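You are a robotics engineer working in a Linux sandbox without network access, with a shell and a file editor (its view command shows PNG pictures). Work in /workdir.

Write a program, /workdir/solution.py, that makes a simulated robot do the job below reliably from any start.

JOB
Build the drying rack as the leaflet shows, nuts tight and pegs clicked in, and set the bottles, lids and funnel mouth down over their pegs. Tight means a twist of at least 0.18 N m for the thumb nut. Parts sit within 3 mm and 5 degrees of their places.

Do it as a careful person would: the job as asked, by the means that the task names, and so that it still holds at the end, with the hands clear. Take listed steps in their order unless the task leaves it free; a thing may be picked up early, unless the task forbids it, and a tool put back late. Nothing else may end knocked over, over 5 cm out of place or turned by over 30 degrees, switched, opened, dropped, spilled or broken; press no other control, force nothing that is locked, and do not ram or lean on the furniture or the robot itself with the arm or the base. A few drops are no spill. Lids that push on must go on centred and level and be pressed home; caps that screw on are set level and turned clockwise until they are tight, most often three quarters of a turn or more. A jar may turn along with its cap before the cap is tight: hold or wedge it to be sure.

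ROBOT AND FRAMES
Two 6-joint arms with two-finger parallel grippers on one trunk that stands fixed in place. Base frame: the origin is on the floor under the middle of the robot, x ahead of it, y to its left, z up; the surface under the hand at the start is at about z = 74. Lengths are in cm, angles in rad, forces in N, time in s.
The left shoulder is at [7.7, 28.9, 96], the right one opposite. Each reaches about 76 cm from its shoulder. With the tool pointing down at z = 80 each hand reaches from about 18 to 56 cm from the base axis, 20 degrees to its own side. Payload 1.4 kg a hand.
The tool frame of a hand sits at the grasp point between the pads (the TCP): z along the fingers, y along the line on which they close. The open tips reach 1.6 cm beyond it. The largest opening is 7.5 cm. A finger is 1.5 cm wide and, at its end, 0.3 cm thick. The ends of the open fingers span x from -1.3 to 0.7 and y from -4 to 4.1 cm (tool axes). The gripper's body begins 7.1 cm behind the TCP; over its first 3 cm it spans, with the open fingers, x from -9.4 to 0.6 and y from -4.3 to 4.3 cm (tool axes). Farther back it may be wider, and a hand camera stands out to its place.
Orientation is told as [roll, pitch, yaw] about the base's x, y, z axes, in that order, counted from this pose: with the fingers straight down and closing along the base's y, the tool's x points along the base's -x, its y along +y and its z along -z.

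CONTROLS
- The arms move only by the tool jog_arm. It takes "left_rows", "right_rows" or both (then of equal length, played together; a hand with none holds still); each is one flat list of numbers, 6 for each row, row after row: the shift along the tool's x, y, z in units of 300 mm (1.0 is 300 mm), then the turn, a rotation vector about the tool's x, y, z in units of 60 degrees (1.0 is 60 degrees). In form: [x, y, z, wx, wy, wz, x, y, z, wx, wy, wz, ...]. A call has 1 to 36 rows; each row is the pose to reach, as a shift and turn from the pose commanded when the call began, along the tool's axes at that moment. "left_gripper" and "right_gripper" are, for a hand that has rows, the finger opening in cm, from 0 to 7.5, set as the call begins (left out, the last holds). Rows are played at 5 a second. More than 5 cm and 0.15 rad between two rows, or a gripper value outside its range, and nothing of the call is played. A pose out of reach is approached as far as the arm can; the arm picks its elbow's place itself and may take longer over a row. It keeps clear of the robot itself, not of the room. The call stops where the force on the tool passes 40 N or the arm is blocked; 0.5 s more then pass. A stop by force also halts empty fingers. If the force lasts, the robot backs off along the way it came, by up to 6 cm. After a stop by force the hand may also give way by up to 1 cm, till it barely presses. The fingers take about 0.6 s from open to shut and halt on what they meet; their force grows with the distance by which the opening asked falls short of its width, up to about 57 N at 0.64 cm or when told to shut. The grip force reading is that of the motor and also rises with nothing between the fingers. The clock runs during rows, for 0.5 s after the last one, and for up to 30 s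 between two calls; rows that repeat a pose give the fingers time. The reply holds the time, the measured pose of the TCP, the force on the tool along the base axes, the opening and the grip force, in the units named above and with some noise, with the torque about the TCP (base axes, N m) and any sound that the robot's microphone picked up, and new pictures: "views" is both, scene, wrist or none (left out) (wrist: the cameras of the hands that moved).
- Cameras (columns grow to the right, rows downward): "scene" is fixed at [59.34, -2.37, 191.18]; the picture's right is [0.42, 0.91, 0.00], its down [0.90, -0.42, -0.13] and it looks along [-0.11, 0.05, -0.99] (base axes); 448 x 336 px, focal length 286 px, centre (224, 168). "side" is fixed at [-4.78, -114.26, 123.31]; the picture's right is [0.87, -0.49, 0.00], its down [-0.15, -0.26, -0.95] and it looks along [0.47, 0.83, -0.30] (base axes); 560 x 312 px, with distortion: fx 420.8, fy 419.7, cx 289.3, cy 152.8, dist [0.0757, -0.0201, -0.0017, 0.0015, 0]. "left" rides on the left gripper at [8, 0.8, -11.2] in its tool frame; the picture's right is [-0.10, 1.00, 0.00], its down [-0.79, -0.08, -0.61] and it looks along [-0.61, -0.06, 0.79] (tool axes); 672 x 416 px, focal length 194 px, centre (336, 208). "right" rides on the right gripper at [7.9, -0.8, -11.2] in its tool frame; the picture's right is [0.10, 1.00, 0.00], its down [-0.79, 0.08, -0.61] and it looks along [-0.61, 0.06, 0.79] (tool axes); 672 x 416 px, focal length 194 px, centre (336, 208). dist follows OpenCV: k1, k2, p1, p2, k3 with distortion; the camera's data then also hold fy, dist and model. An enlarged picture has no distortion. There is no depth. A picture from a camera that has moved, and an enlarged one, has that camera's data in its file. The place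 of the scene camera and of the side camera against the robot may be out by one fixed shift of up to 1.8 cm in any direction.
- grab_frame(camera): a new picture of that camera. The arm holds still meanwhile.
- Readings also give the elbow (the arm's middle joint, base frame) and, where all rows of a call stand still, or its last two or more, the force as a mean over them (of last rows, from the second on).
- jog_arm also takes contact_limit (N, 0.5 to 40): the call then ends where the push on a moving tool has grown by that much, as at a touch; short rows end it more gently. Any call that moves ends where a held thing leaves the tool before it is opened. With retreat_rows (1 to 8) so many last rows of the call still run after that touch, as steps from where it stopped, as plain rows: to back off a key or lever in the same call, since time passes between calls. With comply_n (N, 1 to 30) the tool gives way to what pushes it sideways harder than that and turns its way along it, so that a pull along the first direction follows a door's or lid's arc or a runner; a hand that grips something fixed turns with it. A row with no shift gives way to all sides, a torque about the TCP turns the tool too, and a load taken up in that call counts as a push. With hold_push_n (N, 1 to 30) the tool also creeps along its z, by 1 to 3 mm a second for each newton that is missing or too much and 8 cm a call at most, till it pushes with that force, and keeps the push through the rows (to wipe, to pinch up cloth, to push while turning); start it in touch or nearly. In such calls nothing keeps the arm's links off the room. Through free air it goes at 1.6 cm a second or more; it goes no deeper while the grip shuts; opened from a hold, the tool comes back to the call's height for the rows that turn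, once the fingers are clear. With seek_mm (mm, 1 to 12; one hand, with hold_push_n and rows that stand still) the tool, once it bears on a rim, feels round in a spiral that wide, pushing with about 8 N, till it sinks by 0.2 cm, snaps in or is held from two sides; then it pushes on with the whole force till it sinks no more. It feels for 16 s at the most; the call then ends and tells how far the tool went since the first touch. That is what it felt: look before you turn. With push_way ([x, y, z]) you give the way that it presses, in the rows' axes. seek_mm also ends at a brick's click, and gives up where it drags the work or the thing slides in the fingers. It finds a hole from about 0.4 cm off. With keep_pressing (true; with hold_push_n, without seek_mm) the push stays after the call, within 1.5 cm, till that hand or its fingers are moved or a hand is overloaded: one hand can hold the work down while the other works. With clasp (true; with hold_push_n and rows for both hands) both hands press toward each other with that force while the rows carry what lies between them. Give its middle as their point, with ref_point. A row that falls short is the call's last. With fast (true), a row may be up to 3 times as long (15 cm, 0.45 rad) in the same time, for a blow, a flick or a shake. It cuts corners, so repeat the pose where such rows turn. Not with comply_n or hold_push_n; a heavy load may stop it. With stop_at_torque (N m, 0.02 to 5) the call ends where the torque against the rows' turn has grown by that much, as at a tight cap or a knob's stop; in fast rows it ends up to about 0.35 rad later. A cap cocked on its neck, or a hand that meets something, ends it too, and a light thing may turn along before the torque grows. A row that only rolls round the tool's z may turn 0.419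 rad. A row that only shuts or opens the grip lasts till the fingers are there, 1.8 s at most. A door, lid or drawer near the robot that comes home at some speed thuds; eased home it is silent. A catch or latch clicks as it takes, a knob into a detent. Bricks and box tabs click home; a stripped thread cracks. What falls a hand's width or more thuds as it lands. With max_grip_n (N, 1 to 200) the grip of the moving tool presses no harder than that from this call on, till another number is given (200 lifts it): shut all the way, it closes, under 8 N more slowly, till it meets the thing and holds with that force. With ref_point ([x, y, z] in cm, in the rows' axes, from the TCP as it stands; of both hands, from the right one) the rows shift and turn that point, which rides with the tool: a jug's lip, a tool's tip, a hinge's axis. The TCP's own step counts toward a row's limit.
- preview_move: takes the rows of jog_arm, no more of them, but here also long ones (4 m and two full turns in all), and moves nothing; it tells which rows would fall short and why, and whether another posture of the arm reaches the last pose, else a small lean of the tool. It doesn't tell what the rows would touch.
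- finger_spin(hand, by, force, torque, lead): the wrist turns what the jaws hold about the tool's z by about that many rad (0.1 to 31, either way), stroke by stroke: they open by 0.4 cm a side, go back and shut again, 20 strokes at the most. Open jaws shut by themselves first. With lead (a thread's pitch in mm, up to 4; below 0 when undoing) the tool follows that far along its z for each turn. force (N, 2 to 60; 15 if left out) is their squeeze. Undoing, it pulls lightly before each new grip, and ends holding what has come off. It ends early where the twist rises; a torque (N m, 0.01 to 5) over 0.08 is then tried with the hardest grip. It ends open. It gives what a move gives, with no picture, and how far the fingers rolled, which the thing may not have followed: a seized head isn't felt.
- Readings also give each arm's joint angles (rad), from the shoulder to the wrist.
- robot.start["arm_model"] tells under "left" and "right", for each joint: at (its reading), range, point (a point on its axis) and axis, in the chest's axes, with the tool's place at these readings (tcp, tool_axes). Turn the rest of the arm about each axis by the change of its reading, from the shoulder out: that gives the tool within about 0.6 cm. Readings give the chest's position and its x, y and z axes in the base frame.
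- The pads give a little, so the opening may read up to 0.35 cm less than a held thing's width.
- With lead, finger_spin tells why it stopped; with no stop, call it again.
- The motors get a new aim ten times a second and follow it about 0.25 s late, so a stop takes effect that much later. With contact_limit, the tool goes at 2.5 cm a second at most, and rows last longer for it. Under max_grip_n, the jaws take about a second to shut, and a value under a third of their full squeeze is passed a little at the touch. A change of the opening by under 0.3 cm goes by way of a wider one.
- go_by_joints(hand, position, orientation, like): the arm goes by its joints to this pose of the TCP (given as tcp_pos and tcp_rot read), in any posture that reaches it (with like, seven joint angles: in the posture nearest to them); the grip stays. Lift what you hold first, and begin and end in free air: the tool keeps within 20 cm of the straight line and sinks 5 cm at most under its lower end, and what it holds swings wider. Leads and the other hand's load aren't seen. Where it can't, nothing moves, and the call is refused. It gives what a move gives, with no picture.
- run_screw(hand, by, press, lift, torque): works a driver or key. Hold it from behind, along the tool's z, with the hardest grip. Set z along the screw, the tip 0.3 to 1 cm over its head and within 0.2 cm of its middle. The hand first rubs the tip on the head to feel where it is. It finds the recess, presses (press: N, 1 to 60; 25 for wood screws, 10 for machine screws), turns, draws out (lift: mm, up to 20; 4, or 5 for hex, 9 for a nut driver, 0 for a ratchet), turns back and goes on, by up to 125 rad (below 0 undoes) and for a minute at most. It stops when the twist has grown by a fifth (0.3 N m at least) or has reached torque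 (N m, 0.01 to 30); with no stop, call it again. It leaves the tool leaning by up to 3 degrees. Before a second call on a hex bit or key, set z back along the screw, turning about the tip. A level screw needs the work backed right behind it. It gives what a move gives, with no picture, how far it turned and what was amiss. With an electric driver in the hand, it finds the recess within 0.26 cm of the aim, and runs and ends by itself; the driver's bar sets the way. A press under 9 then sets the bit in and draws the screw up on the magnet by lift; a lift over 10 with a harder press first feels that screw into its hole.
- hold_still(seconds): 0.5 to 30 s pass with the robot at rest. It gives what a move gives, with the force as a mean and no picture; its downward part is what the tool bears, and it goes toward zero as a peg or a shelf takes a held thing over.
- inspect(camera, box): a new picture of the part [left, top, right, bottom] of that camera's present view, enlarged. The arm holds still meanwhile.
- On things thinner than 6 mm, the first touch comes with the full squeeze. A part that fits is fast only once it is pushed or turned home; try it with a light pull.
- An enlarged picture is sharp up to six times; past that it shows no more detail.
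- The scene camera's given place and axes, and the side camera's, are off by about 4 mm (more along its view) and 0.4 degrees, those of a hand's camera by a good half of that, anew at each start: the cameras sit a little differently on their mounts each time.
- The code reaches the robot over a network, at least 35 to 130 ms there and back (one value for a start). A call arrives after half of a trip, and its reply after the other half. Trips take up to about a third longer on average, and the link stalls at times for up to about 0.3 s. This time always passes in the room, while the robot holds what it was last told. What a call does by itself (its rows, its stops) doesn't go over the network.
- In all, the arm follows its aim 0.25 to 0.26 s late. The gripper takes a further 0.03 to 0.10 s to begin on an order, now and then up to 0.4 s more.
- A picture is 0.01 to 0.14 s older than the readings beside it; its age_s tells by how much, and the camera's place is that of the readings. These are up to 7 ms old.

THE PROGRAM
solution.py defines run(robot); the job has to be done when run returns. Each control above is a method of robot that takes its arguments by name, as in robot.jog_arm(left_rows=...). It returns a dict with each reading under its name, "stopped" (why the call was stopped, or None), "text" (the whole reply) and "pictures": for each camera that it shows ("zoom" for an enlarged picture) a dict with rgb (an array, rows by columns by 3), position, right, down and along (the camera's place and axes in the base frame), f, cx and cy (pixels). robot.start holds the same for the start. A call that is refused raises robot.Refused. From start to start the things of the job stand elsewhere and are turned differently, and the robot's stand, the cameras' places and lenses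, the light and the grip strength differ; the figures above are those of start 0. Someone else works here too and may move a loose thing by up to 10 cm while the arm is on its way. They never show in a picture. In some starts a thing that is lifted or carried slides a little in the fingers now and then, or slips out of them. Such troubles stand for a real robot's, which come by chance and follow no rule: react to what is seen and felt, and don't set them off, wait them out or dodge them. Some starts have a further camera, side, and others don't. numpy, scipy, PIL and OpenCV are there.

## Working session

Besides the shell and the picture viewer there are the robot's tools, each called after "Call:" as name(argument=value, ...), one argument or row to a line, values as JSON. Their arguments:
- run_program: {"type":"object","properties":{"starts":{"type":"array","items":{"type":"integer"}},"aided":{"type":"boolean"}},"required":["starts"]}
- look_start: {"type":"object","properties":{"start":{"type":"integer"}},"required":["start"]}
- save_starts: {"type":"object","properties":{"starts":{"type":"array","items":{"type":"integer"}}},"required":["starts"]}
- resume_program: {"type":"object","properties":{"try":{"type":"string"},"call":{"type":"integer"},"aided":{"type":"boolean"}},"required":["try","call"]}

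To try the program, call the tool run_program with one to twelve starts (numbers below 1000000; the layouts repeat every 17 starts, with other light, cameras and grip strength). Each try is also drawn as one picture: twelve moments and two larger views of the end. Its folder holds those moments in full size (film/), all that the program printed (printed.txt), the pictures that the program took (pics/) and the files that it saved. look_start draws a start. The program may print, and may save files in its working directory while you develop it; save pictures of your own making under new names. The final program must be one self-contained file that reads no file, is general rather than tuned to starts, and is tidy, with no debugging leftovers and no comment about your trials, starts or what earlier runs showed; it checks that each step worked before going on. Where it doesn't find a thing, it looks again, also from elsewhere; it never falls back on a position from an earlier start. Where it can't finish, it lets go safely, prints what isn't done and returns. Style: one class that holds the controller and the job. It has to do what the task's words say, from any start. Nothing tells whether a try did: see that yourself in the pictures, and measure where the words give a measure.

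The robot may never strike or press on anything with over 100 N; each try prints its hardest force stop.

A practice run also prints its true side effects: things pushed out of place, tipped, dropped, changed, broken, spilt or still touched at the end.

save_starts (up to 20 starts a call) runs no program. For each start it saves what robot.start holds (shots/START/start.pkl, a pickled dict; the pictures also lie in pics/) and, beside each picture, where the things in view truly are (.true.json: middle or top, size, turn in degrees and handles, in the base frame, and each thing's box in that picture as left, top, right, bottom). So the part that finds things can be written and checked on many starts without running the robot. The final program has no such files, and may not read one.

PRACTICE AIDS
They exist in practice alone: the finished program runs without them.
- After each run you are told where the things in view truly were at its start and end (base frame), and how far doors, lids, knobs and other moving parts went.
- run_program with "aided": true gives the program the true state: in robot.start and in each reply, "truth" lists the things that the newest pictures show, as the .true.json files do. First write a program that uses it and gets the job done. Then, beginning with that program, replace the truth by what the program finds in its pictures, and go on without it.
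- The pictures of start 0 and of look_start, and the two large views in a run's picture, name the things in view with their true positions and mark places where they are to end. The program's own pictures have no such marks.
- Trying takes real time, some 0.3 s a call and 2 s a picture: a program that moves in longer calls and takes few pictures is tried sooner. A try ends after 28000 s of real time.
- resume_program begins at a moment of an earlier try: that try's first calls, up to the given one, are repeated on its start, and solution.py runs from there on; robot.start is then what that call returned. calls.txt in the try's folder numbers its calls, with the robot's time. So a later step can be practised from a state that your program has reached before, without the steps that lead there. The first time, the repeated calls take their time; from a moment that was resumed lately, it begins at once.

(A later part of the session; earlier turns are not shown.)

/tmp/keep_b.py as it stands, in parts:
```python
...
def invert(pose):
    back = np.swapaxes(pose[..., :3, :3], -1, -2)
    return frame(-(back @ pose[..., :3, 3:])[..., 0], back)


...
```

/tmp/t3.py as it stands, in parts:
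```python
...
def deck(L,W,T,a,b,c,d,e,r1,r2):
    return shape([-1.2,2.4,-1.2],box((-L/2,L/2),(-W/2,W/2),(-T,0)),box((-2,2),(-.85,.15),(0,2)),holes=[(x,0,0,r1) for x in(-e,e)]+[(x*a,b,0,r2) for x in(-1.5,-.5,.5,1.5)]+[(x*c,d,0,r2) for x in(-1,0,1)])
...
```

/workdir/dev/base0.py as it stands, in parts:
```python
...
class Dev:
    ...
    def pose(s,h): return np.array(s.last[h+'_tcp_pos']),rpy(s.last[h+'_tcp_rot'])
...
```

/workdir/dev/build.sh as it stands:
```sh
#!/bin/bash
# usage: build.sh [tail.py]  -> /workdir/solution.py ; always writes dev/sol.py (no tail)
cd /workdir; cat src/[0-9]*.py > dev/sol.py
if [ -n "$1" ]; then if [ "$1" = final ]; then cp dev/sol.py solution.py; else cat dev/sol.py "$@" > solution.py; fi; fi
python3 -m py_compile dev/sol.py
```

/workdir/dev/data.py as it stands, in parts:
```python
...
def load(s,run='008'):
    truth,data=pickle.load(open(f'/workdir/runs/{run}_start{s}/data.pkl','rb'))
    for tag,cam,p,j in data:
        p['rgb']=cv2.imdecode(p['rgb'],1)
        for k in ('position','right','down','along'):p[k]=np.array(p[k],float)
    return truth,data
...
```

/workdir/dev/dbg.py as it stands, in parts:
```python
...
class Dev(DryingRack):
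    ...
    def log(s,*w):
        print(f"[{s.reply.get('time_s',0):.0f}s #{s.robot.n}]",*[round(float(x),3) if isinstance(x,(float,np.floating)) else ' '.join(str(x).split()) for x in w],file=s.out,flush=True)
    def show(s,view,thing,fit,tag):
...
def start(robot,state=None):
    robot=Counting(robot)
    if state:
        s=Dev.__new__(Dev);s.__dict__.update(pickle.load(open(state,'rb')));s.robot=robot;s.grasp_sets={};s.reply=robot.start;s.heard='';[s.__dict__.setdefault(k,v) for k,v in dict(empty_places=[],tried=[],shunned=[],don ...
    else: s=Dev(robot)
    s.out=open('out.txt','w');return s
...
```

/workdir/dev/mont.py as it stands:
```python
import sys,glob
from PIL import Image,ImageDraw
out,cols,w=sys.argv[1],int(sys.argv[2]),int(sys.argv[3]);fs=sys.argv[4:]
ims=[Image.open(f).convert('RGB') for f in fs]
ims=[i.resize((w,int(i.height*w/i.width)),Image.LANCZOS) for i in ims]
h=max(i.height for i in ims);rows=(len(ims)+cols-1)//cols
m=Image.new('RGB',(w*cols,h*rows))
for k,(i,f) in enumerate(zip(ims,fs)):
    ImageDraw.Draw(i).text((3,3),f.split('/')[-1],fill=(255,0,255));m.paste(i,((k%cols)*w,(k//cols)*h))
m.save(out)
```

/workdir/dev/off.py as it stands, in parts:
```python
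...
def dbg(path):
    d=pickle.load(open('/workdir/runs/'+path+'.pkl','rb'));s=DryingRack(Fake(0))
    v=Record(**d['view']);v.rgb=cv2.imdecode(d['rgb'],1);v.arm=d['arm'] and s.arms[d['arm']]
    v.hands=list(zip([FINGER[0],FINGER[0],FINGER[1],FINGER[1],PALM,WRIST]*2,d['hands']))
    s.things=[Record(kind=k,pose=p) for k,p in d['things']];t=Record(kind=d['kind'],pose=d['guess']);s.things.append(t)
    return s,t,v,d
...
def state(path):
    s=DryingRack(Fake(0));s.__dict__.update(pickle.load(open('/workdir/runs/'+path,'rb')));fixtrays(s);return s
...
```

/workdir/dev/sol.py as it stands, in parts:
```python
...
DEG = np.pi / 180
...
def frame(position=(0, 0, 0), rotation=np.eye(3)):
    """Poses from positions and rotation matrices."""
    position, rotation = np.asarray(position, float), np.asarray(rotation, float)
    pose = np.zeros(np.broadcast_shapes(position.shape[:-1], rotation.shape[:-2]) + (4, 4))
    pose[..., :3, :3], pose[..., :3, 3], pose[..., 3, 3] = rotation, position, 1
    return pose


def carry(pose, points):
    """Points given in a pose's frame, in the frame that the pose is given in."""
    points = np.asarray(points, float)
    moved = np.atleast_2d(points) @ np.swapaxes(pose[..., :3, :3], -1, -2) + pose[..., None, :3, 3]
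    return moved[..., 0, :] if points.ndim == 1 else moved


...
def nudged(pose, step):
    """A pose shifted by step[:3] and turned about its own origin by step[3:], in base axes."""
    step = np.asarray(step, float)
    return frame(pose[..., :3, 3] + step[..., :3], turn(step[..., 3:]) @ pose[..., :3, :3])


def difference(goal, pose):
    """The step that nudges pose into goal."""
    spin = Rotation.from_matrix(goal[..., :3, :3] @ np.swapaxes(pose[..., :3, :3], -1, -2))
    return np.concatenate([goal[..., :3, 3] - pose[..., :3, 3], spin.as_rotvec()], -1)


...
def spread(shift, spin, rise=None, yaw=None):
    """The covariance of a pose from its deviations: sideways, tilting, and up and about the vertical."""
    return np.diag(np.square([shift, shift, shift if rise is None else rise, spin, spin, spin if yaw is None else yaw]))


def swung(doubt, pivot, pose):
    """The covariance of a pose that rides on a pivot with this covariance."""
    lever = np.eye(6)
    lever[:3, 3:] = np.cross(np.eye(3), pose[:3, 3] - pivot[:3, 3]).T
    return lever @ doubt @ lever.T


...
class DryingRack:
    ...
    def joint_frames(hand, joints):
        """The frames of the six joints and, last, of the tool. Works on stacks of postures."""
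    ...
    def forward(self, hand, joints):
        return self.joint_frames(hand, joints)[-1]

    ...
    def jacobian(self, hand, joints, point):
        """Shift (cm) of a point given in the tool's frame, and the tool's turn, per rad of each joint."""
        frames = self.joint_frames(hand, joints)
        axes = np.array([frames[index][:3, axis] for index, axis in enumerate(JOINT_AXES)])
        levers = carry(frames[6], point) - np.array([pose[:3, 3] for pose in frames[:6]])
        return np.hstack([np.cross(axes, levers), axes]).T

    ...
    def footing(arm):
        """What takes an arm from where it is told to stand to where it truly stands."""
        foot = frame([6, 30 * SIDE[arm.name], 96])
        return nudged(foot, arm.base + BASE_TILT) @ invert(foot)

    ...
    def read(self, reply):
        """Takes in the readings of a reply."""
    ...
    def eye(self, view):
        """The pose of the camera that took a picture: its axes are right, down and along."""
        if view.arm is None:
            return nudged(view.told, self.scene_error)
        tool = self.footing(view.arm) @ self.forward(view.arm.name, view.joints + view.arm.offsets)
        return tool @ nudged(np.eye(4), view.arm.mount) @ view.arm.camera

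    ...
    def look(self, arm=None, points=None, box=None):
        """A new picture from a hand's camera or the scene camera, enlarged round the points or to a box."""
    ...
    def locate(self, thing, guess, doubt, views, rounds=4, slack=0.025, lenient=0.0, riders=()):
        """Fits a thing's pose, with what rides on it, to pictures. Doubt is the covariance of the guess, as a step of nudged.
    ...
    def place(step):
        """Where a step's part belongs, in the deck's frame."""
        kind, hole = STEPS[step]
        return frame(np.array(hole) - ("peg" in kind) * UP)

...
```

View /tmp/m.png

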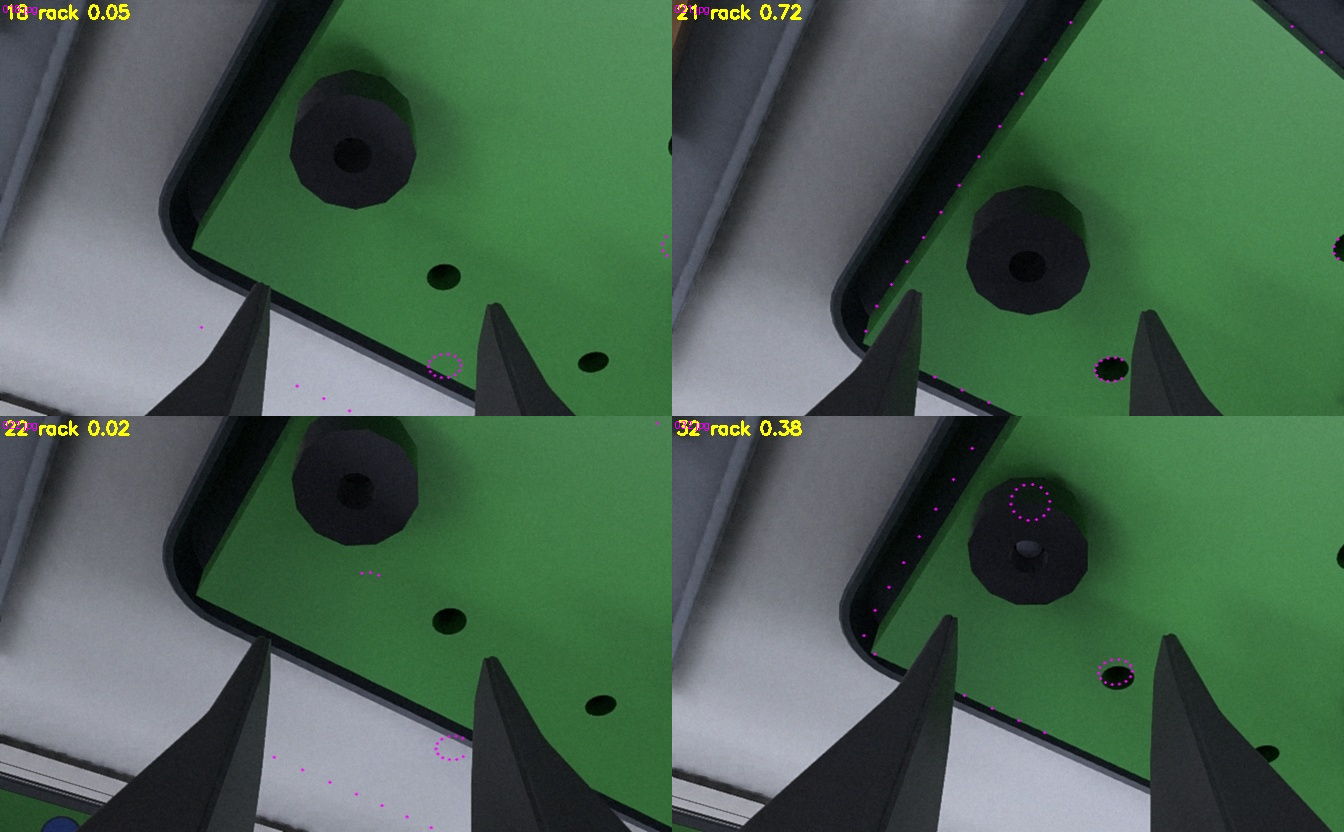

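```bash
cd /workdir; R=runs/048_start53; sed -n '127,131p;201,203p' $R/calls.txt | cut -c1-260; ls $R/pics | sed -n 1,3p; ls $R/pics | wc -l; cat > dev/x29.py <<'EOF'
from off import *
for n in (17,18,21,22,25,26,29,32,33):
    s,t,v,d=dbg(f'048_start53/dbg/{n:03d}')
    print(n,'joints',np.degrees(v.joints),'eye',v.eye[:3,3],'told',v.told[:3,3],'diff',difference(v.eye,v.told)*[1,1,1,57,57,57],'deck',d['guess'][:3,3],d['pose'][:3,3], 'lens',carry(invert(s.forward('right',v.joints)),v.told[:3,3]))
EOF
dev/py x29.py
```

```text
127 193.7 s inspect
128 198.2 s jog_arm
129 198.3 s grab_frame
130 198.4 s inspect
131 200.1 s jog_arm
201 279.0 s jog_arm
202 279.1 s grab_frame
203 279.2 s inspect
000_left.json
000_left.png
000_right.json
1000
17 joints [ 27.8   55.37 -30.97  55.88  -0.64  -1.72] eye [ 40.05 -12.54  91.49] told [ 40.86 -13.17  92.04] diff [-0.81  0.63 -0.55  3.17 -4.08 -1.37] deck [49.04 -6.93 77.44] [49.04 -6.96 77.46] lens [  7.74  -0.95 -11.57]
18 joints [ 28.37  68.64 -57.18  76.93  -0.6   -1.78] eye [ 40.76 -11.69  93.14] told [ 41.71 -12.06  93.98] diff [-0.95  0.37 -0.84  3.06 -4.14 -1.85] deck [48.93  7.26 76.89] [49.47  7.58 76.94] lens [  7.83  -0.75 -11.71]
21 joints [ 27.88  66.   -52.31  74.29  -0.55  -2.55] eye [ 40.71 -12.29  93.21] told [ 41.59 -12.63  93.99] diff [-0.88  0.34 -0.78  3.14 -4.25 -1.85] deck [48.73  7.06 76.86] [49.16  7.36 76.94] lens [  7.85  -0.7  -11.66]
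22 joints [ 28.34  72.18 -61.05  78.9   -0.95  -1.  ] eye [ 40.83 -11.54  92.06] told [ 41.69 -11.9   92.76] diff [-0.86  0.36 -0.7   3.25 -4.46 -1.91] deck [49.16  7.36 76.94] [48.91  7.35 77.02] lens [  7.93  -0.71 -11.53]
25 joints [ 27.68  67.18 -54.24  75.88  -0.7   -2.64] eye [ 40.79 -12.45  93.2 ] told [ 41.67 -12.79  93.99] diff [-0.88  0.34 -0.79  3.14 -4.4  -1.89] deck [48.74  7.09 76.85] [49.31  7.43 77.02] lens [  7.88  -0.71 -11.65]
26 joints [ 27.97  72.46 -60.97  78.86  -0.95  -1.55] eye [ 40.99 -11.9   91.84] told [ 41.9  -12.24  92.63] diff [-0.91  0.34 -0.79  3.08 -4.26 -1.98] deck [49.31  7.43 77.02] [49.78  7.18 76.84] lens [  7.89  -0.73 -11.61]
29 joints [ 27.68  66.68 -52.82  74.11  -0.64  -2.86] eye [ 40.93 -12.43  92.85] told [ 41.82 -12.78  93.63] diff [-0.89  0.35 -0.78  3.11 -4.23 -1.91] deck [48.8   7.14 76.85] [49.26  7.44 76.97] lens [  7.84  -0.73 -11.66]
32 joints [ 28.44  72.13 -59.37  77.    -0.48  -1.65] eye [ 40.95 -11.52  91.31] told [ 41.87 -11.93  92.17] diff [-0.92  0.41 -0.86  3.09 -4.26 -2.19] deck [49.26  7.44 76.97] [47.95  6.27 75.74] lens [  7.88  -0.8  -11.7 ]
33 joints [ 27.54  62.05 -40.22  67.43  -0.42  -3.05] eye [ 39.76 -13.19  91.49] told [ 40.69 -13.75  92.27] diff [-0.93  0.56 -0.78  3.02 -4.3  -1.62] deck [47.95  6.27 75.74] [49.6   7.13 76.9 ] lens [  7.85  -0.94 -11.61]
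```

```bash
cd /workdir; R=runs/048_start53; ls $R/pics | sed -n '100,104p'; python3 - <<'EOF'
import json,glob
fs=sorted(glob.glob('/workdir/runs/048_start53/pics/*.json'))
import numpy as np
for f in fs:
    d=json.load(open(f))
    p=d.get('position') or d.get('pos')
    if p and abs(p[0]-41.6)<1 and abs(p[1]+12.3)<1.2 and p[2]<95: print(f[-16:],{k:(np.round(v,3).tolist() if not isinstance(v,str) else v) for k,v in d.items() if k in('position','along','age_s','time_s','f')})
EOF
```

```text
068_zoom.png
071_right.json
071_right.png
072_zoom.json
072_zoom.png
s/145_right.json {'position': [40.86, -13.17, 92.04], 'along': [0.628, 0.408, -0.662], 'f': 193.8, 'age_s': 0.037}
cs/146_zoom.json {'position': [40.86, -13.17, 92.04], 'along': [0.628, 0.408, -0.662], 'f': 971.3, 'age_s': 0.037}
s/148_right.json {'position': [41.73, -12.05, 94.02], 'along': [0.534, 0.371, -0.76], 'f': 193.8, 'age_s': 0.04}
cs/149_zoom.json {'position': [41.71, -12.06, 93.98], 'along': [0.533, 0.37, -0.761], 'f': 744.2, 'age_s': 0.041}
s/227_right.json {'position': [41.59, -12.63, 93.99], 'along': [0.534, 0.374, -0.758], 'f': 193.8, 'age_s': 0.034}
cs/228_zoom.json {'position': [41.59, -12.63, 93.99], 'along': [0.534, 0.374, -0.758], 'f': 752.8, 'age_s': 0.048}
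s/263_right.json {'position': [41.71, -11.89, 92.82], 'along': [0.519, 0.346, -0.782], 'f': 193.8, 'age_s': 0.048}
cs/264_zoom.json {'position': [41.69, -11.9, 92.76], 'along': [0.517, 0.346, -0.783], 'f': 719.5, 'age_s': 0.038}
s/343_right.json {'position': [41.67, -12.79, 93.99], 'along': [0.524, 0.366, -0.769], 'f': 193.8, 'age_s': 0.047}
cs/344_zoom.json {'position': [41.67, -12.79, 93.99], 'along': [0.524, 0.366, -0.769], 'f': 760.6, 'age_s': 0.048}
s/378_right.json {'position': [41.9, -12.24, 92.64], 'along': [0.514, 0.347, -0.784], 'f': 193.8, 'age_s': 0.05}
cs/379_zoom.json {'position': [41.9, -12.24, 92.63], 'along': [0.514, 0.348, -0.784], 'f': 719.5, 'age_s': 0.051}
s/454_right.json {'position': [41.82, -12.78, 93.63], 'along': [0.534, 0.375, -0.758], 'f': 193.8, 'age_s': 0.053}
cs/455_zoom.json {'position': [41.82, -12.78, 93.63], 'along': [0.534, 0.375, -0.758], 'f': 744.2, 'age_s': 0.053}
s/507_right.json {'position': [41.85, -11.95, 92.14], 'along': [0.511, 0.364, -0.778], 'f': 193.8, 'age_s': 0.034}
cs/508_zoom.json {'position': [41.87, -11.93, 92.17], 'along': [0.513, 0.365, -0.777], 'f': 692.7, 'age_s': 0.045}
```

```bash
cd /workdir; R=runs/048_start53/pics; python3 dev/mont.py /tmp/m.png 2 672 $R/148_right.png $R/227_right.png $R/263_right.png $R/507_right.png; grep calibrated runs/048_start53/out.txt | cut -c1-250
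```

```text
[71s #70] calibrated 25 1.094 [array([ 0.61, 0.05, 0.3 , 1.1 , -2.19, 2.06]), array([-0.63, 0.07, -1.24, -4.34, 1.36, 1.23])]
[71s #70] calibrated 35 0.607 [array([ 0.6 , 0.05, 0.12, 1.37, -2.26, 2.04]), array([-0.64, 0.4 , -1.43, -4.37, 1.6 , 1.2 ])]
```

View /tmp/m.png

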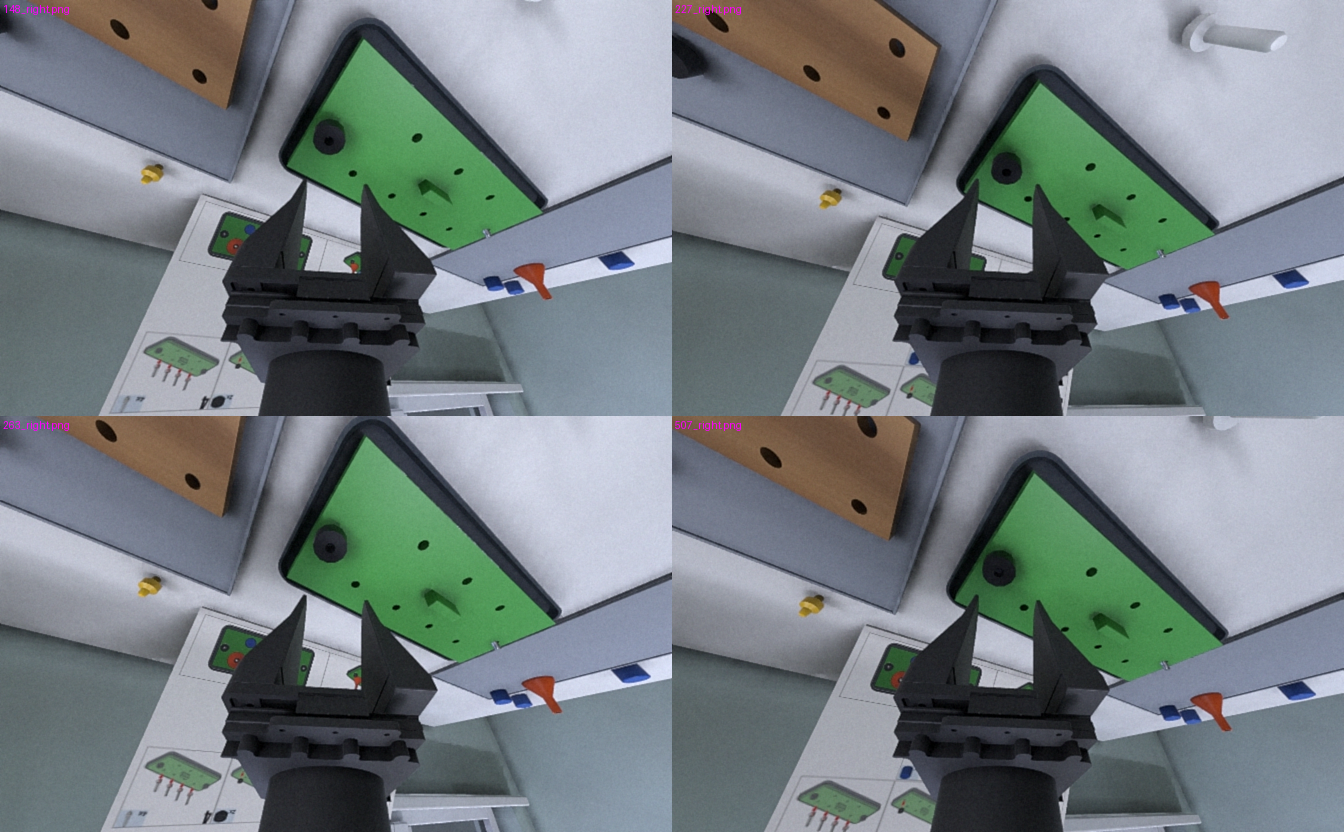

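```bash
cd /workdir; cat > dev/x29.py <<'EOF'
from off import *
S=state('048_start53/state_1.pkl');arm=S.arms['right']
s,t,v,d=dbg('048_start53/dbg/021');D=d['pose']
for n,w in ((21,227),(25,343),(18,148),(22,263),(26,378),(32,507)):
    s,t,v,d=dbg(f'048_start53/dbg/{n:03d}')
    wide=Record(**vars(v));wide.rgb=cv2.imread(f'/workdir/runs/048_start53/pics/{w}_right.png')[...,::-1].copy();wide.focal=193.8;wide.centre=np.array([336,208.]);wide.size=np.array([672,416])
    s.things=[t];out=[]
    fr=S.joint_frames('right',v.joints+arm.offsets)
    for views in ([wide],[v]):
        fits=[]
        for a in np.arange(-1,9,1.)*DEG:
            eye=S.footing(arm)@S.forward('right',v.joints+arm.offsets-np.eye(6)[3]*a)@nudged(np.eye(4),arm.mount)@arm.camera
            g=v.eye@invert(eye)@D
            fits.append(s.locate(t,g,spread(.5,.015),views,6))
        f=max(fits,key=s.merit)
        eye=D@invert(f.pose)@v.eye
        e=difference(eye,v.eye)
        J=S.jacobian('right',v.joints+arm.offsets,carry(nudged(np.eye(4),arm.mount)@arm.camera,np.zeros(3)))
        print(n,round(f.score,2),f.points,'eye off',e*[1,1,1,57,57,57],'joints',np.degrees(np.linalg.lstsq(np.vstack([J*np.array([1,1,1,20,20,20])[:,None],np.eye(6)*2]),np.r_[e*[1,1,1,20,20,20],np.zeros(6)],rcond=None)[0]))
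EOF
dev/py x29.py
```

```text
21 0.63 195 eye off [-0.27  0.14  0.08 -0.43 -0.48 -0.18] joints [ 0.31 -0.99  1.69 -0.87 -0.66  0.41]
21 0.6 46 eye off [-0.15 -0.13 -0.17  0.52 -0.45 -0.11] joints [-0.11 -1.44  2.96 -2.03  0.25  0.05]
25 0.62 184 eye off [-0.34  0.08  0.17 -0.55 -0.04 -0.27] joints [ 0.25 -0.98  1.66 -0.42 -0.56  0.46]
25 0.55 42 eye off [-0.12 -0.12 -0.05  0.13  0.12  0.04] joints [-0.07 -0.67  1.46 -0.68  0.18 -0.08]
18 0.73 214 eye off [ 0.67  0.65  0.97  1.64 -3.35  0.15] joints [ 0.34 -0.13 -3.56 -0.16 -0.13  0.16]
18 0.73 61 eye off [ 0.8   0.56  0.95  1.44 -2.3   0.26] joints [ 0.17  1.34 -6.01  1.72  0.21 -0.08]
22 0.18 211 eye off [ 1.14  1.14 -1.04  3.24 -5.98  0.09] joints [ 0.52 -0.04 -0.54 -6.11  0.05  0.44]
22 0.32 55 eye off [ 2.08  0.99 -0.71  2.63 -6.15  0.28] joints [ 0.03  3.76 -8.94 -1.89 -0.51 -0.31]
26 0.2 206 eye off [ 1.13  1.29 -2.15  3.74 -6.2  -0.11] joints [ 0.59  0.06  1.56 -8.62  0.42  0.74]
26 0.35 49 eye off [ 2.21  1.01 -0.89  3.04 -7.08  0.34] joints [ 0.02  3.3  -8.06 -3.24 -0.52 -0.38]
32 0.7 201 eye off [ 0.17  0.51  0.91  1.37 -3.42 -0.03] joints [ 0.44 -2.65  1.66 -2.53 -0.42  0.43]
32 0.68 54 eye off [ 0.26  0.36  0.81  1.2  -2.25  0.12] joints [ 0.24 -1.27 -0.41 -0.85  0.    0.12]
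```

```bash
cd /workdir; cat > dev/x30.py <<'EOF'
from off import *
import glob
rows=[]
for p in sorted(glob.glob('/workdir/runs/04[58]_*/dbg/*.pkl')):
    d=pickle.load(open(p,'rb'))
    if d['arm'] and d['tag'] in('rack','examine','pan'):
        j=np.degrees(d['view']['joints'])
        if j[2]<-44: rows.append((j[2],p[14:-4],d['tag'],d['kind'],round(d['score'],2),(d['pose']-d['guess'])[:3,3],j))
rows.sort(key=lambda r:r[0])
print(len(rows))
for r in rows[:60]: print(*r[1:])
EOF
dev/py x30.py | cut -c1-150; cat src/60_plan.py | sed -n 1,110p
```

```text
157
048_start57/dbg/133 rack deck 0.6 [0.61 0.07 0.31] [ 19.01  75.59 -62.02  56.55  54.26 112.33]
048_start53/dbg/022 rack deck 0.02 [-0.26 -0.01  0.07] [ 28.34  72.18 -61.05  78.9   -0.95  -1.  ]
048_start53/dbg/023 rack deck 0.03 [ 0.79 -0.11  0.03] [ 28.34  72.18 -61.05  78.9   -0.95  -1.  ]
048_start53/dbg/024 rack deck 0.18 [-2.68 -1.75 -0.6 ] [ 28.34  72.18 -61.05  78.9   -0.95  -1.  ]
048_start53/dbg/026 rack deck 0.03 [ 0.47 -0.25 -0.18] [ 27.97  72.46 -60.97  78.86  -0.95  -1.55]
048_start53/dbg/027 rack deck 0.03 [-0.53  0.72  0.1 ] [ 27.97  72.46 -60.97  78.86  -0.95  -1.55]
048_start53/dbg/028 rack deck 0.2 [-2.87 -2.12 -0.71] [ 27.97  72.46 -60.97  78.86  -0.95  -1.55]
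048_start57/dbg/136 rack deck 0.63 [ 0.22 -0.03  0.1 ] [ 18.87  79.33 -60.83  56.16  54.51 111.39]
048_start53/dbg/030 rack deck 0.05 [ 0.61 -0.06 -0.12] [ 28.44  72.13 -59.37  77.    -0.48  -1.65]
048_start53/dbg/031 rack deck 0.19 [-1.24 -0.96 -0.19] [ 28.44  72.13 -59.37  77.    -0.48  -1.65]
048_start53/dbg/032 rack deck 0.38 [-1.31 -1.17 -1.23] [ 28.44  72.13 -59.37  77.    -0.48  -1.65]
048_start57/dbg/046 rack deck 0.72 [ 0.99 -0.1   0.74] [-10.76  71.49 -59.19  76.23   0.05  -1.23]
048_start57/dbg/135 rack deck 0.63 [-0.21  0.02 -0.11] [ 18.76  81.95 -58.96  49.24  56.34 111.9 ]
045_start40/dbg/147 rack deck 0.5 [0.12 0.07 0.07] [ 18.89  76.51 -57.48  51.59  54.43 112.15]
048_start60/dbg/037 rack deck 0.82 [-0.06 -0.07  0.01] [-11.05  69.81 -57.42  77.59   0.18  -0.58]
048_start51/dbg/156 rack deck 0.6 [0.12 0.03 0.37] [ 18.38  72.29 -57.23  58.6   51.62 111.6 ]
048_start53/dbg/018 rack deck 0.05 [0.54 0.32 0.04] [ 28.37  68.64 -57.18  76.93  -0.6   -1.78]
048_start53/dbg/019 rack deck 0.18 [-1.43 -0.11 -0.87] [ 28.37  68.64 -57.18  76.93  -0.6   -1.78]
048_start53/dbg/020 rack deck 0.16 [-1.41 -0.14 -0.77] [ 28.37  68.64 -57.18  76.93  -0.6   -1.78]
048_start57/dbg/045 rack deck 0.83 [0.39 0.02 0.06] [-10.85  69.52 -57.09  75.08   0.11  -1.71]
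048_start60/dbg/039 rack deck 0.84 [0.01 0.04 0.  ] [-11.04  69.98 -56.64  76.71   0.81  -0.69]
045_start40/dbg/049 rack deck 0.87 [ 0.25  0.07 -0.03] [-10.99  70.01 -56.56  74.18   0.48  -2.32]
048_start53/dbg/043 rack deck 0.69 [-0.08  0.06  0.08] [ 48.46  74.92 -56.2   27.18   1.1   -0.95]
045_start44/dbg/032 rack deck 0.67 [-0.19 -0.03  0.13] [ 44.83  74.33 -56.    20.04  14.44  -8.42]
048_start60/dbg/038 rack deck 0.82 [-0.02  0.07 -0.02] [-11.06  69.33 -55.62  76.67   0.24  -0.87]
045_start35/dbg/012 examine nut 0.72 [ 0.03  0.   -0.01] [-13.65  80.06 -55.1   13.39   0.99   0.24]
048_start53/dbg/151 rack deck 0.6 [0.33 0.18 0.12] [ 20.7   71.1  -55.02  66.73  43.97 108.51]
048_start59/dbg/024 rack deck 0.69 [-0.01  0.03 -0.23] [ 20.66  67.64 -54.89  70.41  -0.07   0.53]
048_start59/dbg/143 rack deck 0.5 [-0.08  0.04 -0.16] [-21.82  61.56 -54.56  63.03 -24.91  46.17]
045_start35/dbg/011 examine nut 0.7 [-0.02  0.09 -0.  ] [-13.78  80.66 -54.46  13.45   1.16   0.16]
048_start53/dbg/025 rack deck 0.64 [0.57 0.34 0.18] [ 27.68  67.18 -54.24  75.88  -0.7   -2.64]
048_start60/dbg/040 rack deck 0.8 [-0.02 -0.01  0.11] [-10.84  68.74 -54.23  75.93   0.69  -0.4 ]
048_start59/dbg/146 rack deck 0.5 [-0.05 -0.06 -0.04] [-21.93  60.94 -54.15  62.77 -24.18  46.03]
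048_start60/dbg/036 rack deck 0.83 [ 0.32  0.12 -0.07] [-10.99  67.55 -53.79  76.24   0.82  -0.96]
048_start59/dbg/025 rack deck 0.63 [ 0.02 -0.01  0.03] [ 20.67  67.32 -53.63  68.39   0.6    0.54]
045_start35/dbg/010 examine nut 0.7 [ 0.12 -0.15  0.02] [-13.61  77.64 -53.62  16.03   0.67  -0.03]
045_start44/dbg/031 rack deck 0.7 [0.03 0.01 0.04] [ 44.83  76.01 -53.46  14.25  14.22  -8.03]
045_start40/dbg/146 rack deck 0.53 [ 0.11  0.02 -0.03] [ 18.97  78.59 -53.41  45.88  54.67 112.46]
045_start35/dbg/013 examine nut 0.72 [-0.03 -0.   -0.04] [-13.67  79.27 -53.36  13.18   0.94   0.11]
048_start59/dbg/026 rack deck 0.63 [-0.12 -0.06  0.09] [ 20.64  67.35 -52.94  67.7    0.53  -0.09]
045_start40/dbg/144 rack deck 0.51 [ 0.24 -0.06  0.25] [ 18.97  72.29 -52.94  50.85  54.48 112.96]
048_start53/dbg/029 rack deck 0.71 [0.46 0.3  0.11] [ 27.68  66.68 -52.82  74.11  -0.64  -2.86]
045_start40/dbg/048 rack deck 0.84 [0.09 0.   0.05] [-11.08  67.76 -52.77  72.62   0.11  -1.81]
045_start40/dbg/047 rack deck 0.86 [ 0.09  0.   -0.04] [-11.12  67.34 -52.65  72.75   0.13  -1.96]
048_start59/dbg/027 rack deck 0.67 [-0.01 -0.06 -0.03] [ 20.64  67.19 -52.47  67.72   0.27   0.07]
048_start60/dbg/109 examine bottle 0.66 [-0.01  0.06 -0.11] [-72.63  75.32 -52.4   39.94  32.39 112.02]
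048_start53/dbg/021 rack deck 0.72 [0.43 0.3  0.09] [ 27.88  66.   -52.31  74.29  -0.55  -2.55]
045_start45/dbg/193 rack deck 0.74 [-0.08 -0.06  0.04] [-71.53  73.18 -52.19  71.78  37.96  95.4 ]
048_start57/dbg/044 rack deck 0.83 [0.08 0.02 0.  ] [-10.91  66.87 -52.13  72.88   0.33  -1.64]
048_start57/dbg/043 rack deck 0.84 [ 0.25 -0.04 -0.07] [-10.99  66.14 -51.98  72.95   0.4   -1.6 ]
048_start51/dbg/159 rack deck 0.59 [0.06 0.05 0.05] [ 18.17  71.77 -51.93  53.59  53.17 111.37]
045_start44/dbg/029 rack deck 0.73 [ 0.04  0.14 -0.28] [ 44.85  73.42 -51.78  16.11  13.89  -8.49]
048_start57/dbg/027 examine nut 0.81 [ 0.07  0.06 -0.16] [ -7.14  77.72 -51.7   14.68  11.2  -14.37]
048_start57/dbg/029 examine nut 0.62 [-0.01 -0.35 -0.  ] [ -7.16  81.01 -51.49  10.83  11.21 -14.25]
048_start60/dbg/112 examine bottle 0.68 [-0.01  0.    0.02] [-72.61  78.58 -51.43  36.16  30.5  112.  ]
045_start54/dbg/027 examine nut 0.68 [-0.    0.13 -0.03] [  2.95  74.96 -51.2   24.34 -11.34  12.5 ]
045_start40/dbg/046 rack deck 0.85 [ 0.1  -0.04  0.03] [-11.01  66.47 -50.9   71.94   0.14  -2.25]
048_start59/dbg/028 rack deck 0.6 [0.02 0.02 0.14] [ 20.51  66.24 -50.78  67.13   0.64   0.27]
045_start54/dbg/028 examine nut 0.74 [-0.01 -0.12  0.06] [  2.91  77.74 -50.78  21.13 -11.82  12.33]
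048_start57/dbg/028 examine nut 0.84 [0.07 0.29 0.01] [ -7.79  77.91 -50.7   14.51  11.64 -15.05]
    # ------------------------------------------------------------------ planning

    def relief(self, thing=None, *places):
        """The height on the grid of all but a thing and the pegs that it covers, widened by several margins."""
        heights, left_out = np.full(GRID.shape[:2], TABLE, np.float32), [thing]
        if thing is not None and thing.kind in COVERS:
            left_out += [peg for place in places for peg in self.things
                         if "peg" in peg.kind and np.linalg.norm(peg.pose[:2, 3] - place[:2, 3]) < 1.5]
        for piece, pose in self.obstacles(*left_out):
            corners = (carry(pose, piece.corners)[:, :2] - GRID[0, 0]) / CELL
            (a, b), (c, d) = np.maximum(corners.min(0), 0).astype(int), np.maximum(corners.max(0) + 2, 1).astype(int)
            normals = piece.planes[:, :3] @ pose[:3, :3].T
            slants = np.where(np.abs(normals[:, 2]) < 1e-6, 1e-6, normals[:, 2])
            levels = (normals @ pose[:3, 3] - piece.planes[:, 3] + 0.02 - GRID[a:c, b:d] @ normals[:, :2].T) / slants
            top, bottom = np.where(slants > 0, levels, 999).min(-1), np.where(slants < 0, levels, 0).max(-1)
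            heights[a:c, b:d] = np.maximum(heights[a:c, b:d], np.where(top > bottom, top - 0.02, 0))
        return {margin: cv2.dilate(heights, disc(margin)) for margin in (0, 0.25, 0.5, 1.0, 2.0)}

    @staticmethod
    def headroom(poses, points, relief, margins):
        """How far the points of each pose keep above the relief, for each margin."""
        spots = carry(poses, points)
        rows, columns = (np.clip((spots[..., k] - GRID[0, 0, k]) / CELL + 0.5, 0, GRID.shape[k] - 1).astype(int) for k in (0, 1))
        return [(spots[..., 2] - relief[margin][rows, columns]).min(-1) for margin in margins]

    @staticmethod
    def both_fingers(points, gap):
        return np.vstack([(points + [0, gap / 2, 0]) * [1, side, 1] for side in (1, -1)])

    def grasps(self, kind):
        """The ways to pinch a part: the tool's pose in its frame, the width, the tilt and the drawbacks."""
        if kind not in self.grasp_sets:
            found, pieces = [], [(piece, np.eye(4)) for piece in SHAPES[kind].pieces]
            levels, _, backs = np.array(PROFILE[3::-1]).T
            pad = [(x, 0, z) for z in np.arange(1.6, -1, -0.3) for x in np.linspace(0.52, np.interp(z, levels, backs), 8)]
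            finger = np.vstack([pad, TIP_POINTS, ROOT_POINTS])
            for (low, high, radius), spot, tilt in itertools.product(BANDS[kind], PAD_SPOTS, TILTS):
                rotation = turn([0, -tilt, 0]) @ FINGERS_DOWN
                for height in np.linspace(low + 0.35, high - 0.25, 2 + int((high - low) / 1.3)):
                    x, _, z = (np.linspace(low - height, high - height, 80)[:, None] * rotation[2] + spot).T
                    contact = (high - low) * ((x < 0.52) & (z < 1.6) & (z > -1) & (x > np.interp(z, levels, backs))).mean()
                    tool = frame(height * UP - rotation @ spot, rotation)
                    tool = frame(TAB) @ tool if kind == "deck" else tool
                    fingers = carry(np.array([tool, raised(tool, -0.22)]), self.both_fingers(finger, 2 * radius + 0.2))
                    if (contact > 0.45 and self.clearance(fingers, pieces).min() > 0
                            and self.clearance(carry(tool, BODY_POINTS), pieces).min() > 0.8):
                        cost = 1.5 * max(0, 1.4 - contact) + 0.5 * spot[2] ** 2 + 0.12 * abs(height - BULGES[kind])
                        found.append((tool, 2 * radius, tilt, cost))
                        if kind == "deck":
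                            found.append((level(*2 * TAB, np.pi) @ tool, 2 * radius, tilt, cost))
            length = SHAPES[kind].length
            if kind in ("nut", "short peg"):  # lying, these may also be pinched by the ends, and a little askew
                for spot, tilt, skew in itertools.product(PAD_SPOTS[1:3], (0, 20, 35, 41, 45, 48, 51), (-16, -8, 0, 8, 16)):
                    for flip in (0, 180):
                        way = Rotation.from_euler("xzy", [90, -tilt, skew + flip], degrees=True).as_matrix()
                        found.append((frame(length / 2 * UP - way @ spot, way), length, 4.0, 1.5 + spot[2] + abs(skew) / 10))
            self.grasp_sets[kind] = [np.array(column) for column in zip(*found)]
        return self.grasp_sets[kind]

    def free_of_stand(self, arm, joints):
        """At which postures the hand keeps as far from the robot's stand as the robot demands."""
        stand = [(piece, np.eye(4)) for piece in SHAPES["stand"].pieces]
        return self.clearance(carry(self.forward(arm.name, joints), OUTPOSTS), stand).min(-1) > 1.0

    def strain(self, arm, tools, widths, relief, play, rise):
        """How awkward and how tight each pose is for the hand, open by play beyond these widths."""
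        costs = np.full(len(tools), np.inf)
        picked = np.flatnonzero((np.abs(tools[:, 2, 1]) < 0.3) & (tools[:, 2, 2] < -0.2))
        picked = picked[self.inverse(arm.name, tools[picked])[1] > -0.12] if len(picked) else picked
        if not len(picked):
            return costs
        joints, room = self.joints_for(arm, tools[picked])
        lifted, lifted_room = self.joints_for(arm, raised(tools[picked], rise))
        room = np.minimum(room, lifted_room + 0.02) * self.free_of_stand(arm, joints) * self.free_of_stand(arm, lifted)
        costs[picked] = np.where(room > 0.015, 4 * np.maximum(0.25 - room, 0) + 50 * np.maximum(0.06 - room, 0)
                                 + 0.15 * joints[:, 5] ** 2 + 0.4 * joints[:, 4] ** 2 + 1.5 * np.abs(tools[picked, 2, 1])
                                 + 0.4 * (1 + tools[picked, 2, 2]), np.inf)
        for width in np.unique(widths):
            picked = np.flatnonzero(np.isfinite(costs) & (widths == width))
            near, far = self.headroom(tools[picked], BODY_POINTS, relief, (1.0, 2.0))
            sight, = self.headroom(tools[picked], SIGHT_LINE, relief, (0.5,))
            costs[picked] += np.where(near > 0.15, 3 * np.maximum(0.7 - near, 0) + 0.6 * (far < 1.2) + 0.8 * np.maximum(-sight, 0), np.inf)
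            picked = picked[np.isfinite(costs[picked])]
            tips = np.vstack([self.both_fingers(TIP_POINTS, width + extra) for extra in (0, play)])
            least, near, far = self.headroom(tools[picked], tips, relief, (0.25, 0.5, 1.0))
            roots, = self.headroom(tools[picked], self.both_fingers(ROOT_POINTS, width + play), relief, (0.5,))
            costs[picked] += np.where((least > 0) & (roots > 0.2), 3 * np.maximum(0.45 - least, 0) + 10 * np.maximum(0.2 - least, 0)
                                      + 0.7 * (near < 0) + 0.4 * (far < 0), np.inf)
        return costs

    def stances(self, arm, kind, pose, grasps, widths, relief, play, count=24):
        """The strain of each grasp on a part at a pose, for each spin about its axis, and these poses of the part."""
        if kind == "deck":
            poses = pose[None]
        else:
            poses = along(pose[:3, 3], pose[:3, 2])
            outward = np.arctan2(pose[1, 3] - 30 * SIDE[arm.name], pose[0, 3] - 6) * np.sign(pose[2, 2]) * (abs(pose[2, 2]) > 0.9)
            poses = poses @ frame(rotation=turn((outward + np.arange(count)[:, None] * 2 * np.pi / count) * UP))
        tools = (poses @ grasps[:, None]).reshape(-1, 4, 4)
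        costs = self.strain(arm, tools, np.repeat(widths, len(poses)), relief, play, 7.5 if SHAPES[kind].length > 6 else 4.5)
        return costs.reshape(len(grasps), -1), poses

    def resting_places(self, kind, relief, lying):
        """Flat, roomy places where a part may be put down on its way, upright or lying."""
        form, floor, offsets = SHAPES[kind], relief[0], GRID - self.pan.pose[:2, 3]
        foot = disc(1.2 + (max(form.radius, form.length / 2) if lying else form.radius))
        free = (cv2.dilate(floor, foot) - cv2.erode(floor, foot) < 0.05) & (floor < TABLE + 0.7)
        free &= (np.abs(offsets[..., 0] + 4) < 17) & (GRID[..., 0] > 21) & (np.abs(offsets[..., 1]) < 44)
        room = cv2.distanceTransform((floor < TABLE + 1).astype(np.uint8), cv2.DIST_L2, 3) * CELL
        room = free * (np.minimum(room, 8) - 0.01 * np.abs(offsets[..., 1]))
```

```bash
cd /workdir; cat > dev/t_b.py <<'EOF'
def begin(robot):
    s=start(robot,'/workdir/runs/048_start53/state_0.pkl');return s
def steps(s):
    arm=s.arms['right'];s.read(s.robot.start);arm.command=arm.joints.copy()
    s.log(s.robot.start['text'][:900])
    nut=Record(kind='nut',pose=s.deck.pose@s.place(1))
    for k in range(8):
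        v=s.look(arm)
        fits=[s.locate(s.deck,frame([a*.8,a*.45,0])@s.deck.pose,swung(spread(.5,.02),v.eye,s.deck.pose),[v],6) for a in np.arange(-4,4.1,1)]
        f=max(fits,key=s.merit)
        s.show(v,s.deck,f,'t');s.log(np.degrees(arm.joints),np.degrees(arm.angles),arm.force,arm.moment,s.reply['pictures']['right'].get('age_s'))
        if k>1: s.read(s.robot.hold_still(seconds=0.5 if k<6 else 3))
EOF
dev/build.sh dev/dbg.py dev/t_b.py; grep -v 'True \[\| False \[\|still there\|trim\|again\|SAVED\|held ' runs/048_start57/out.txt | awk -F'[][s]' '$2>=900 && $2<=936' | cut -c1-150
```

```text
[900s #476] twist 1953.786 [0.02 0.28 0.09] 2.5
[902s #477] twist 1965.245 [-0.21 0.22 0.09] 2.5
[903s #478] twist 1976.704 [-0.07 0.01 0.11] 2.5
[905s #479] twist 1988.164 [0.03 0.31 0.07] 2.5
[906s #480] twist 1999.623 [0.04 0. 0.1 ] 2.5
[908s #481] twist 2011.082 [-0.03 0.35 0.13] 2.5
[910s #482] twist 2022.541 [-0.08 0.33 0.1 ] 2.5
[911s #483] twist 2034.0 [0.05 0.33 0.13] 2.5
[912s #484] twist 2045.459 [0.02 0.32 0.12] 2.5
[914s #485] twist 2056.918 [-0.01 -0.07 0.11] 2.5
[916s #486] twist 2068.378 [ 0.06 -0.21 0.09] 2.5
[917s #487] twist 2079.837 [-0.27 -0.42 0.08] 2.5
[918s #488] twist 2091.296 [-0.16 -0.28 0.03] 2.5
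[918s #488] stroked 2.5 2091.296 [-0.16 -0.28 0.03] [ 1.8 -1.7 3.2]
[927s #492] ~ left 6.0 2 [ -0.08 -0.82 -0.49 0.58 -0.15 0.09 0.01 -0.13 -6.54 6.75 -0. 0.01 -0. 0. -0. -0. 0. 0. -0.01 0.08 -0.09 -0.05 0.01 0.14 -10.
[927s #492] travel left 3 2.0 [-11. 71. -61. 76. 0. -2.]
[933s #493] ~ left 20.0 4 [ -0.09 -0.13 -1.36 0.26 0.27 -0.48 -0.11 -1.71 -0.07 0.24 -0.27 0.12 -0. 0. -0. -0. 0. 0. -0.01 0.08 -0.05 -0. 0.01 0.14 -1
[933s #495] (46) rack deck score 0.72 279 moved [ 0.99 -0.1 0.74 -0.21 -1.56 -0.72]
[935s #496] STOP stopped in row 4 (left hand): the force on the tool passed its limit at 40 N (the readings are from after the stop); the commanded po
[935s #496] MISHAP stopped in row 4 (left hand): the force on the tool passed its limit at 40 N (the readings are from after the stop); the commanded 
```

Call:
resume_program(
  try="048_start53",
  call=128,
)

```text
start 53: the program ran to its end; ended at 198 s after 1 calls; force stops 0; side effects: none; picture: runs/049_start53/film.png
truly, at the start (base frame, cm): drip pan middle [48.6, 7.0, 76.0], turned -90.0 degrees; peg deck middle [46.1, 35.2, 76.2], turned 0.0 degrees; wide-mouth bottle middle [35.3, -18.1, 76.7], turned 90.0 degrees; deep lid middle [58.3, 57.7, 75.3], turned -88.0 degrees; wide-mouth bottle middle [35.3, -25.7, 76.7], turned 90.0 degrees; deep lid middle [59.5, 48.5, 75.9], turned 57.0 degrees; wide-mouth bottle middle [35.3, -33.3, 76.7], turned 90.0 degrees; deep lid middle [39.6, 55.8, 75.3], turned 13.0 degrees; small funnel middle [51.6, 48.6, 77.9], turned -35.0 degrees; thumb nut middle [56.0, -31.8, 75.4], turned -6.0 degrees; thumb nut middle [48.0, -42.7, 74.8], turned 56.0 degrees; long peg middle [27.4, -0.9, 77.4], turned 0.0 degrees; long peg middle [33.8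, -1.4, 77.4], turned 90.0 degrees; long peg middle [42.0, -42.6, 77.4], turned -65.0 degrees; long peg middle [40.5, -29.2, 75.4], turned -120.0 degrees; short peg middle [25.3, -23.3, 75.6], turned -51.0 degrees
truly, at the end (base frame, cm): drip pan middle [48.5, 7.0, 76.0], turned -90.0 degrees; peg deck middle [48.4, 7.1, 77.2], turned -90.0 degrees; wide-mouth bottle middle [35.3, -18.1, 76.7], turned 90.0 degrees; deep lid middle [58.3, 57.7, 75.3], turned -88.0 degrees; wide-mouth bottle middle [35.3, -25.7, 76.7], turned 90.0 degrees; deep lid middle [59.5, 48.5, 75.9], turned 57.0 degrees; wide-mouth bottle middle [35.3, -33.3, 76.7], turned 90.0 degrees; deep lid middle [39.6, 55.8, 75.3], turned 13.0 degrees; small funnel middle [51.6, 48.6, 77.9], turned -35.0 degrees; thumb nut middle [56.0, -31.8, 75.4], turned -6.0 degrees; thumb nut middle [48.5, -7.2, 78.3], turned 96.0 degrees; long peg middle [27.4, -0.9, 77.4], turned 0.0 degrees; long peg middle [33.8, -1.4, 77.4], turned 90.0 degrees; long peg middle [42.0, -42.6, 77.4], turned -65.0 degrees; long peg middle [40.5, -29.2, 75.4], turned -120.0 degrees; short peg middle [25.3, -23.3, 75.6], turned -51.0 degrees
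```

```bash
cd /workdir; cat runs/049_start53/out.txt | cut -c1-900; cat runs/049_start53/printed.txt
```

```text
[198s #0] time_s: 198.2 left_tcp_pos: [14.48, 49.33, 100.68] left_tcp_rot: [-0.005, -0.215, 1.154] left_ft_force: [0.2, 1.5, 0.6] left_mean force: [0.82, 1.6, 0.75] left_moment: [0.06, 0.02, -0.03] left_finger_gap: 2.02 left_grip_force: 0.0 left_joint angles: [-1.162, -0.255, 0.0, 1.925, 1.257, 1.564, -0.007] left_elbow: [4.09, 25.71, 121.51] right_tcp_pos: [48.67, -7.16, 83.17] right_tcp_rot: [-0.012, -0.047, 0.529] right_ft_force: [0.2, 1.5, 1.6] right_mean force: [0.05, 0.58, 1.16] right_moment: [-0.04, 0.0, -0.01] right_finger_gap: 4.3 right_grip_force: 0.0 right_joint angles: [0.497, 1.189, 0.0, 0.564, 1.344, 1.581, -0.031] right_elbow: [29.3, -17.39, 105.9] right joints allow a turn about the tool's z of: [2.094, -2.094] chest position: [-0.01, -0.01, 95.99] chest axes: [[1.0, 0.0, 0.0], [0.0, 1.0, 0.0], [0.0, 0.0, 1.0]]
[198s #1] (9) t deck score 0.8 39 moved [-1.49 -1.08 -0.46 -0.76 1.07 -0.2 ]
Traceback (most recent call last):
  File "solution.py", line 1929, in run
    try: s=begin(robot);steps(s)
                        ~~~~~^^^
  File "solution.py", line 1949, in steps
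    s.show(v,s.deck,f,'t');s.log(np.degrees(arm.joints),np.degrees(arm.angles),arm.force,arm.moment,s.reply['pictures']['right'].get('age_s'))
                                                                                                    ~~~~~~~~~~~~~~~~~~~^^^^^^^^^
KeyError: 'right'
[198s #1] END
```

```bash
cd /workdir; sed -i "s/,s.reply\['pictures'\]\['right'\].get('age_s'))/)/; s/    s.log(s.robot.start\['text'\]\[:900\])/    pass/; s/f=max(fits,key=s.merit)/f=max(fits,key=lambda f:f.score*f.points)/" dev/t_b.py; dev/build.sh dev/dbg.py dev/t_b.py
```

```text
(no output)
```

Call:
resume_program(
  try="048_start53",
  call=128,
)

```text
start 53: the program ran to its end; ended at 218 s after 16 calls; force stops 0; side effects: none; picture: runs/050_start53/film.png
truly, at the start (base frame, cm): drip pan middle [48.6, 7.0, 76.0], turned -90.0 degrees; peg deck middle [46.1, 35.2, 76.2], turned 0.0 degrees; wide-mouth bottle middle [35.3, -18.1, 76.7], turned 90.0 degrees; deep lid middle [58.3, 57.7, 75.3], turned -88.0 degrees; wide-mouth bottle middle [35.3, -25.7, 76.7], turned 90.0 degrees; deep lid middle [59.5, 48.5, 75.9], turned 57.0 degrees; wide-mouth bottle middle [35.3, -33.3, 76.7], turned 90.0 degrees; deep lid middle [39.6, 55.8, 75.3], turned 13.0 degrees; small funnel middle [51.6, 48.6, 77.9], turned -35.0 degrees; thumb nut middle [56.0, -31.8, 75.4], turned -6.0 degrees; thumb nut middle [48.0, -42.7, 74.8], turned 56.0 degrees; long peg middle [27.4, -0.9, 77.4], turned 0.0 degrees; long peg middle [33.8, -1.4, 77.4], turned 90.0 degrees; long peg middle [42.0, -42.6, 77.4], turned -65.0 degrees; long peg middle [40.5, -29.2, 75.4], turned -120.0 degrees; short peg middle [25.3, -23.3, 75.6], turned -51.0 degrees
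truly, at the end (base frame, cm): drip pan middle [48.5, 7.0, 76.0], turned -90.0 degrees; peg deck middle [48.4, 7.1, 77.2], turned -90.0 degrees; wide-mouth bottle middle [35.3, -18.1, 76.7], turned 90.0 degrees; deep lid middle [58.3, 57.7, 75.3], turned -88.0 degrees; wide-mouth bottle middle [35.3, -25.7, 76.7], turned 90.0 degrees; deep lid middle [59.5, 48.5, 75.9], turned 57.0 degrees; wide-mouth bottle middle [35.3, -33.3, 76.7], turned 90.0 degrees; deep lid middle [39.6, 55.8, 75.3], turned 13.0 degrees; small funnel middle [51.6, 48.6, 77.9], turned -35.0 degrees; thumb nut middle [56.0, -31.8, 75.4], turned -6.0 degrees; thumb nut middle [48.5, -7.2, 78.3], turned 96.0 degrees; long peg middle [27.4, -0.9, 77.4], turned 0.0 degrees; long peg middle [33.8, -1.4, 77.4], turned 90.0 degrees; long peg middle [42.0, -42.6, 77.4], turned -65.0 degrees; long peg middle [40.5, -29.2, 75.4], turned -120.0 degrees; short peg middle [25.3, -23.3, 75.6], turned -51.0 degrees
```

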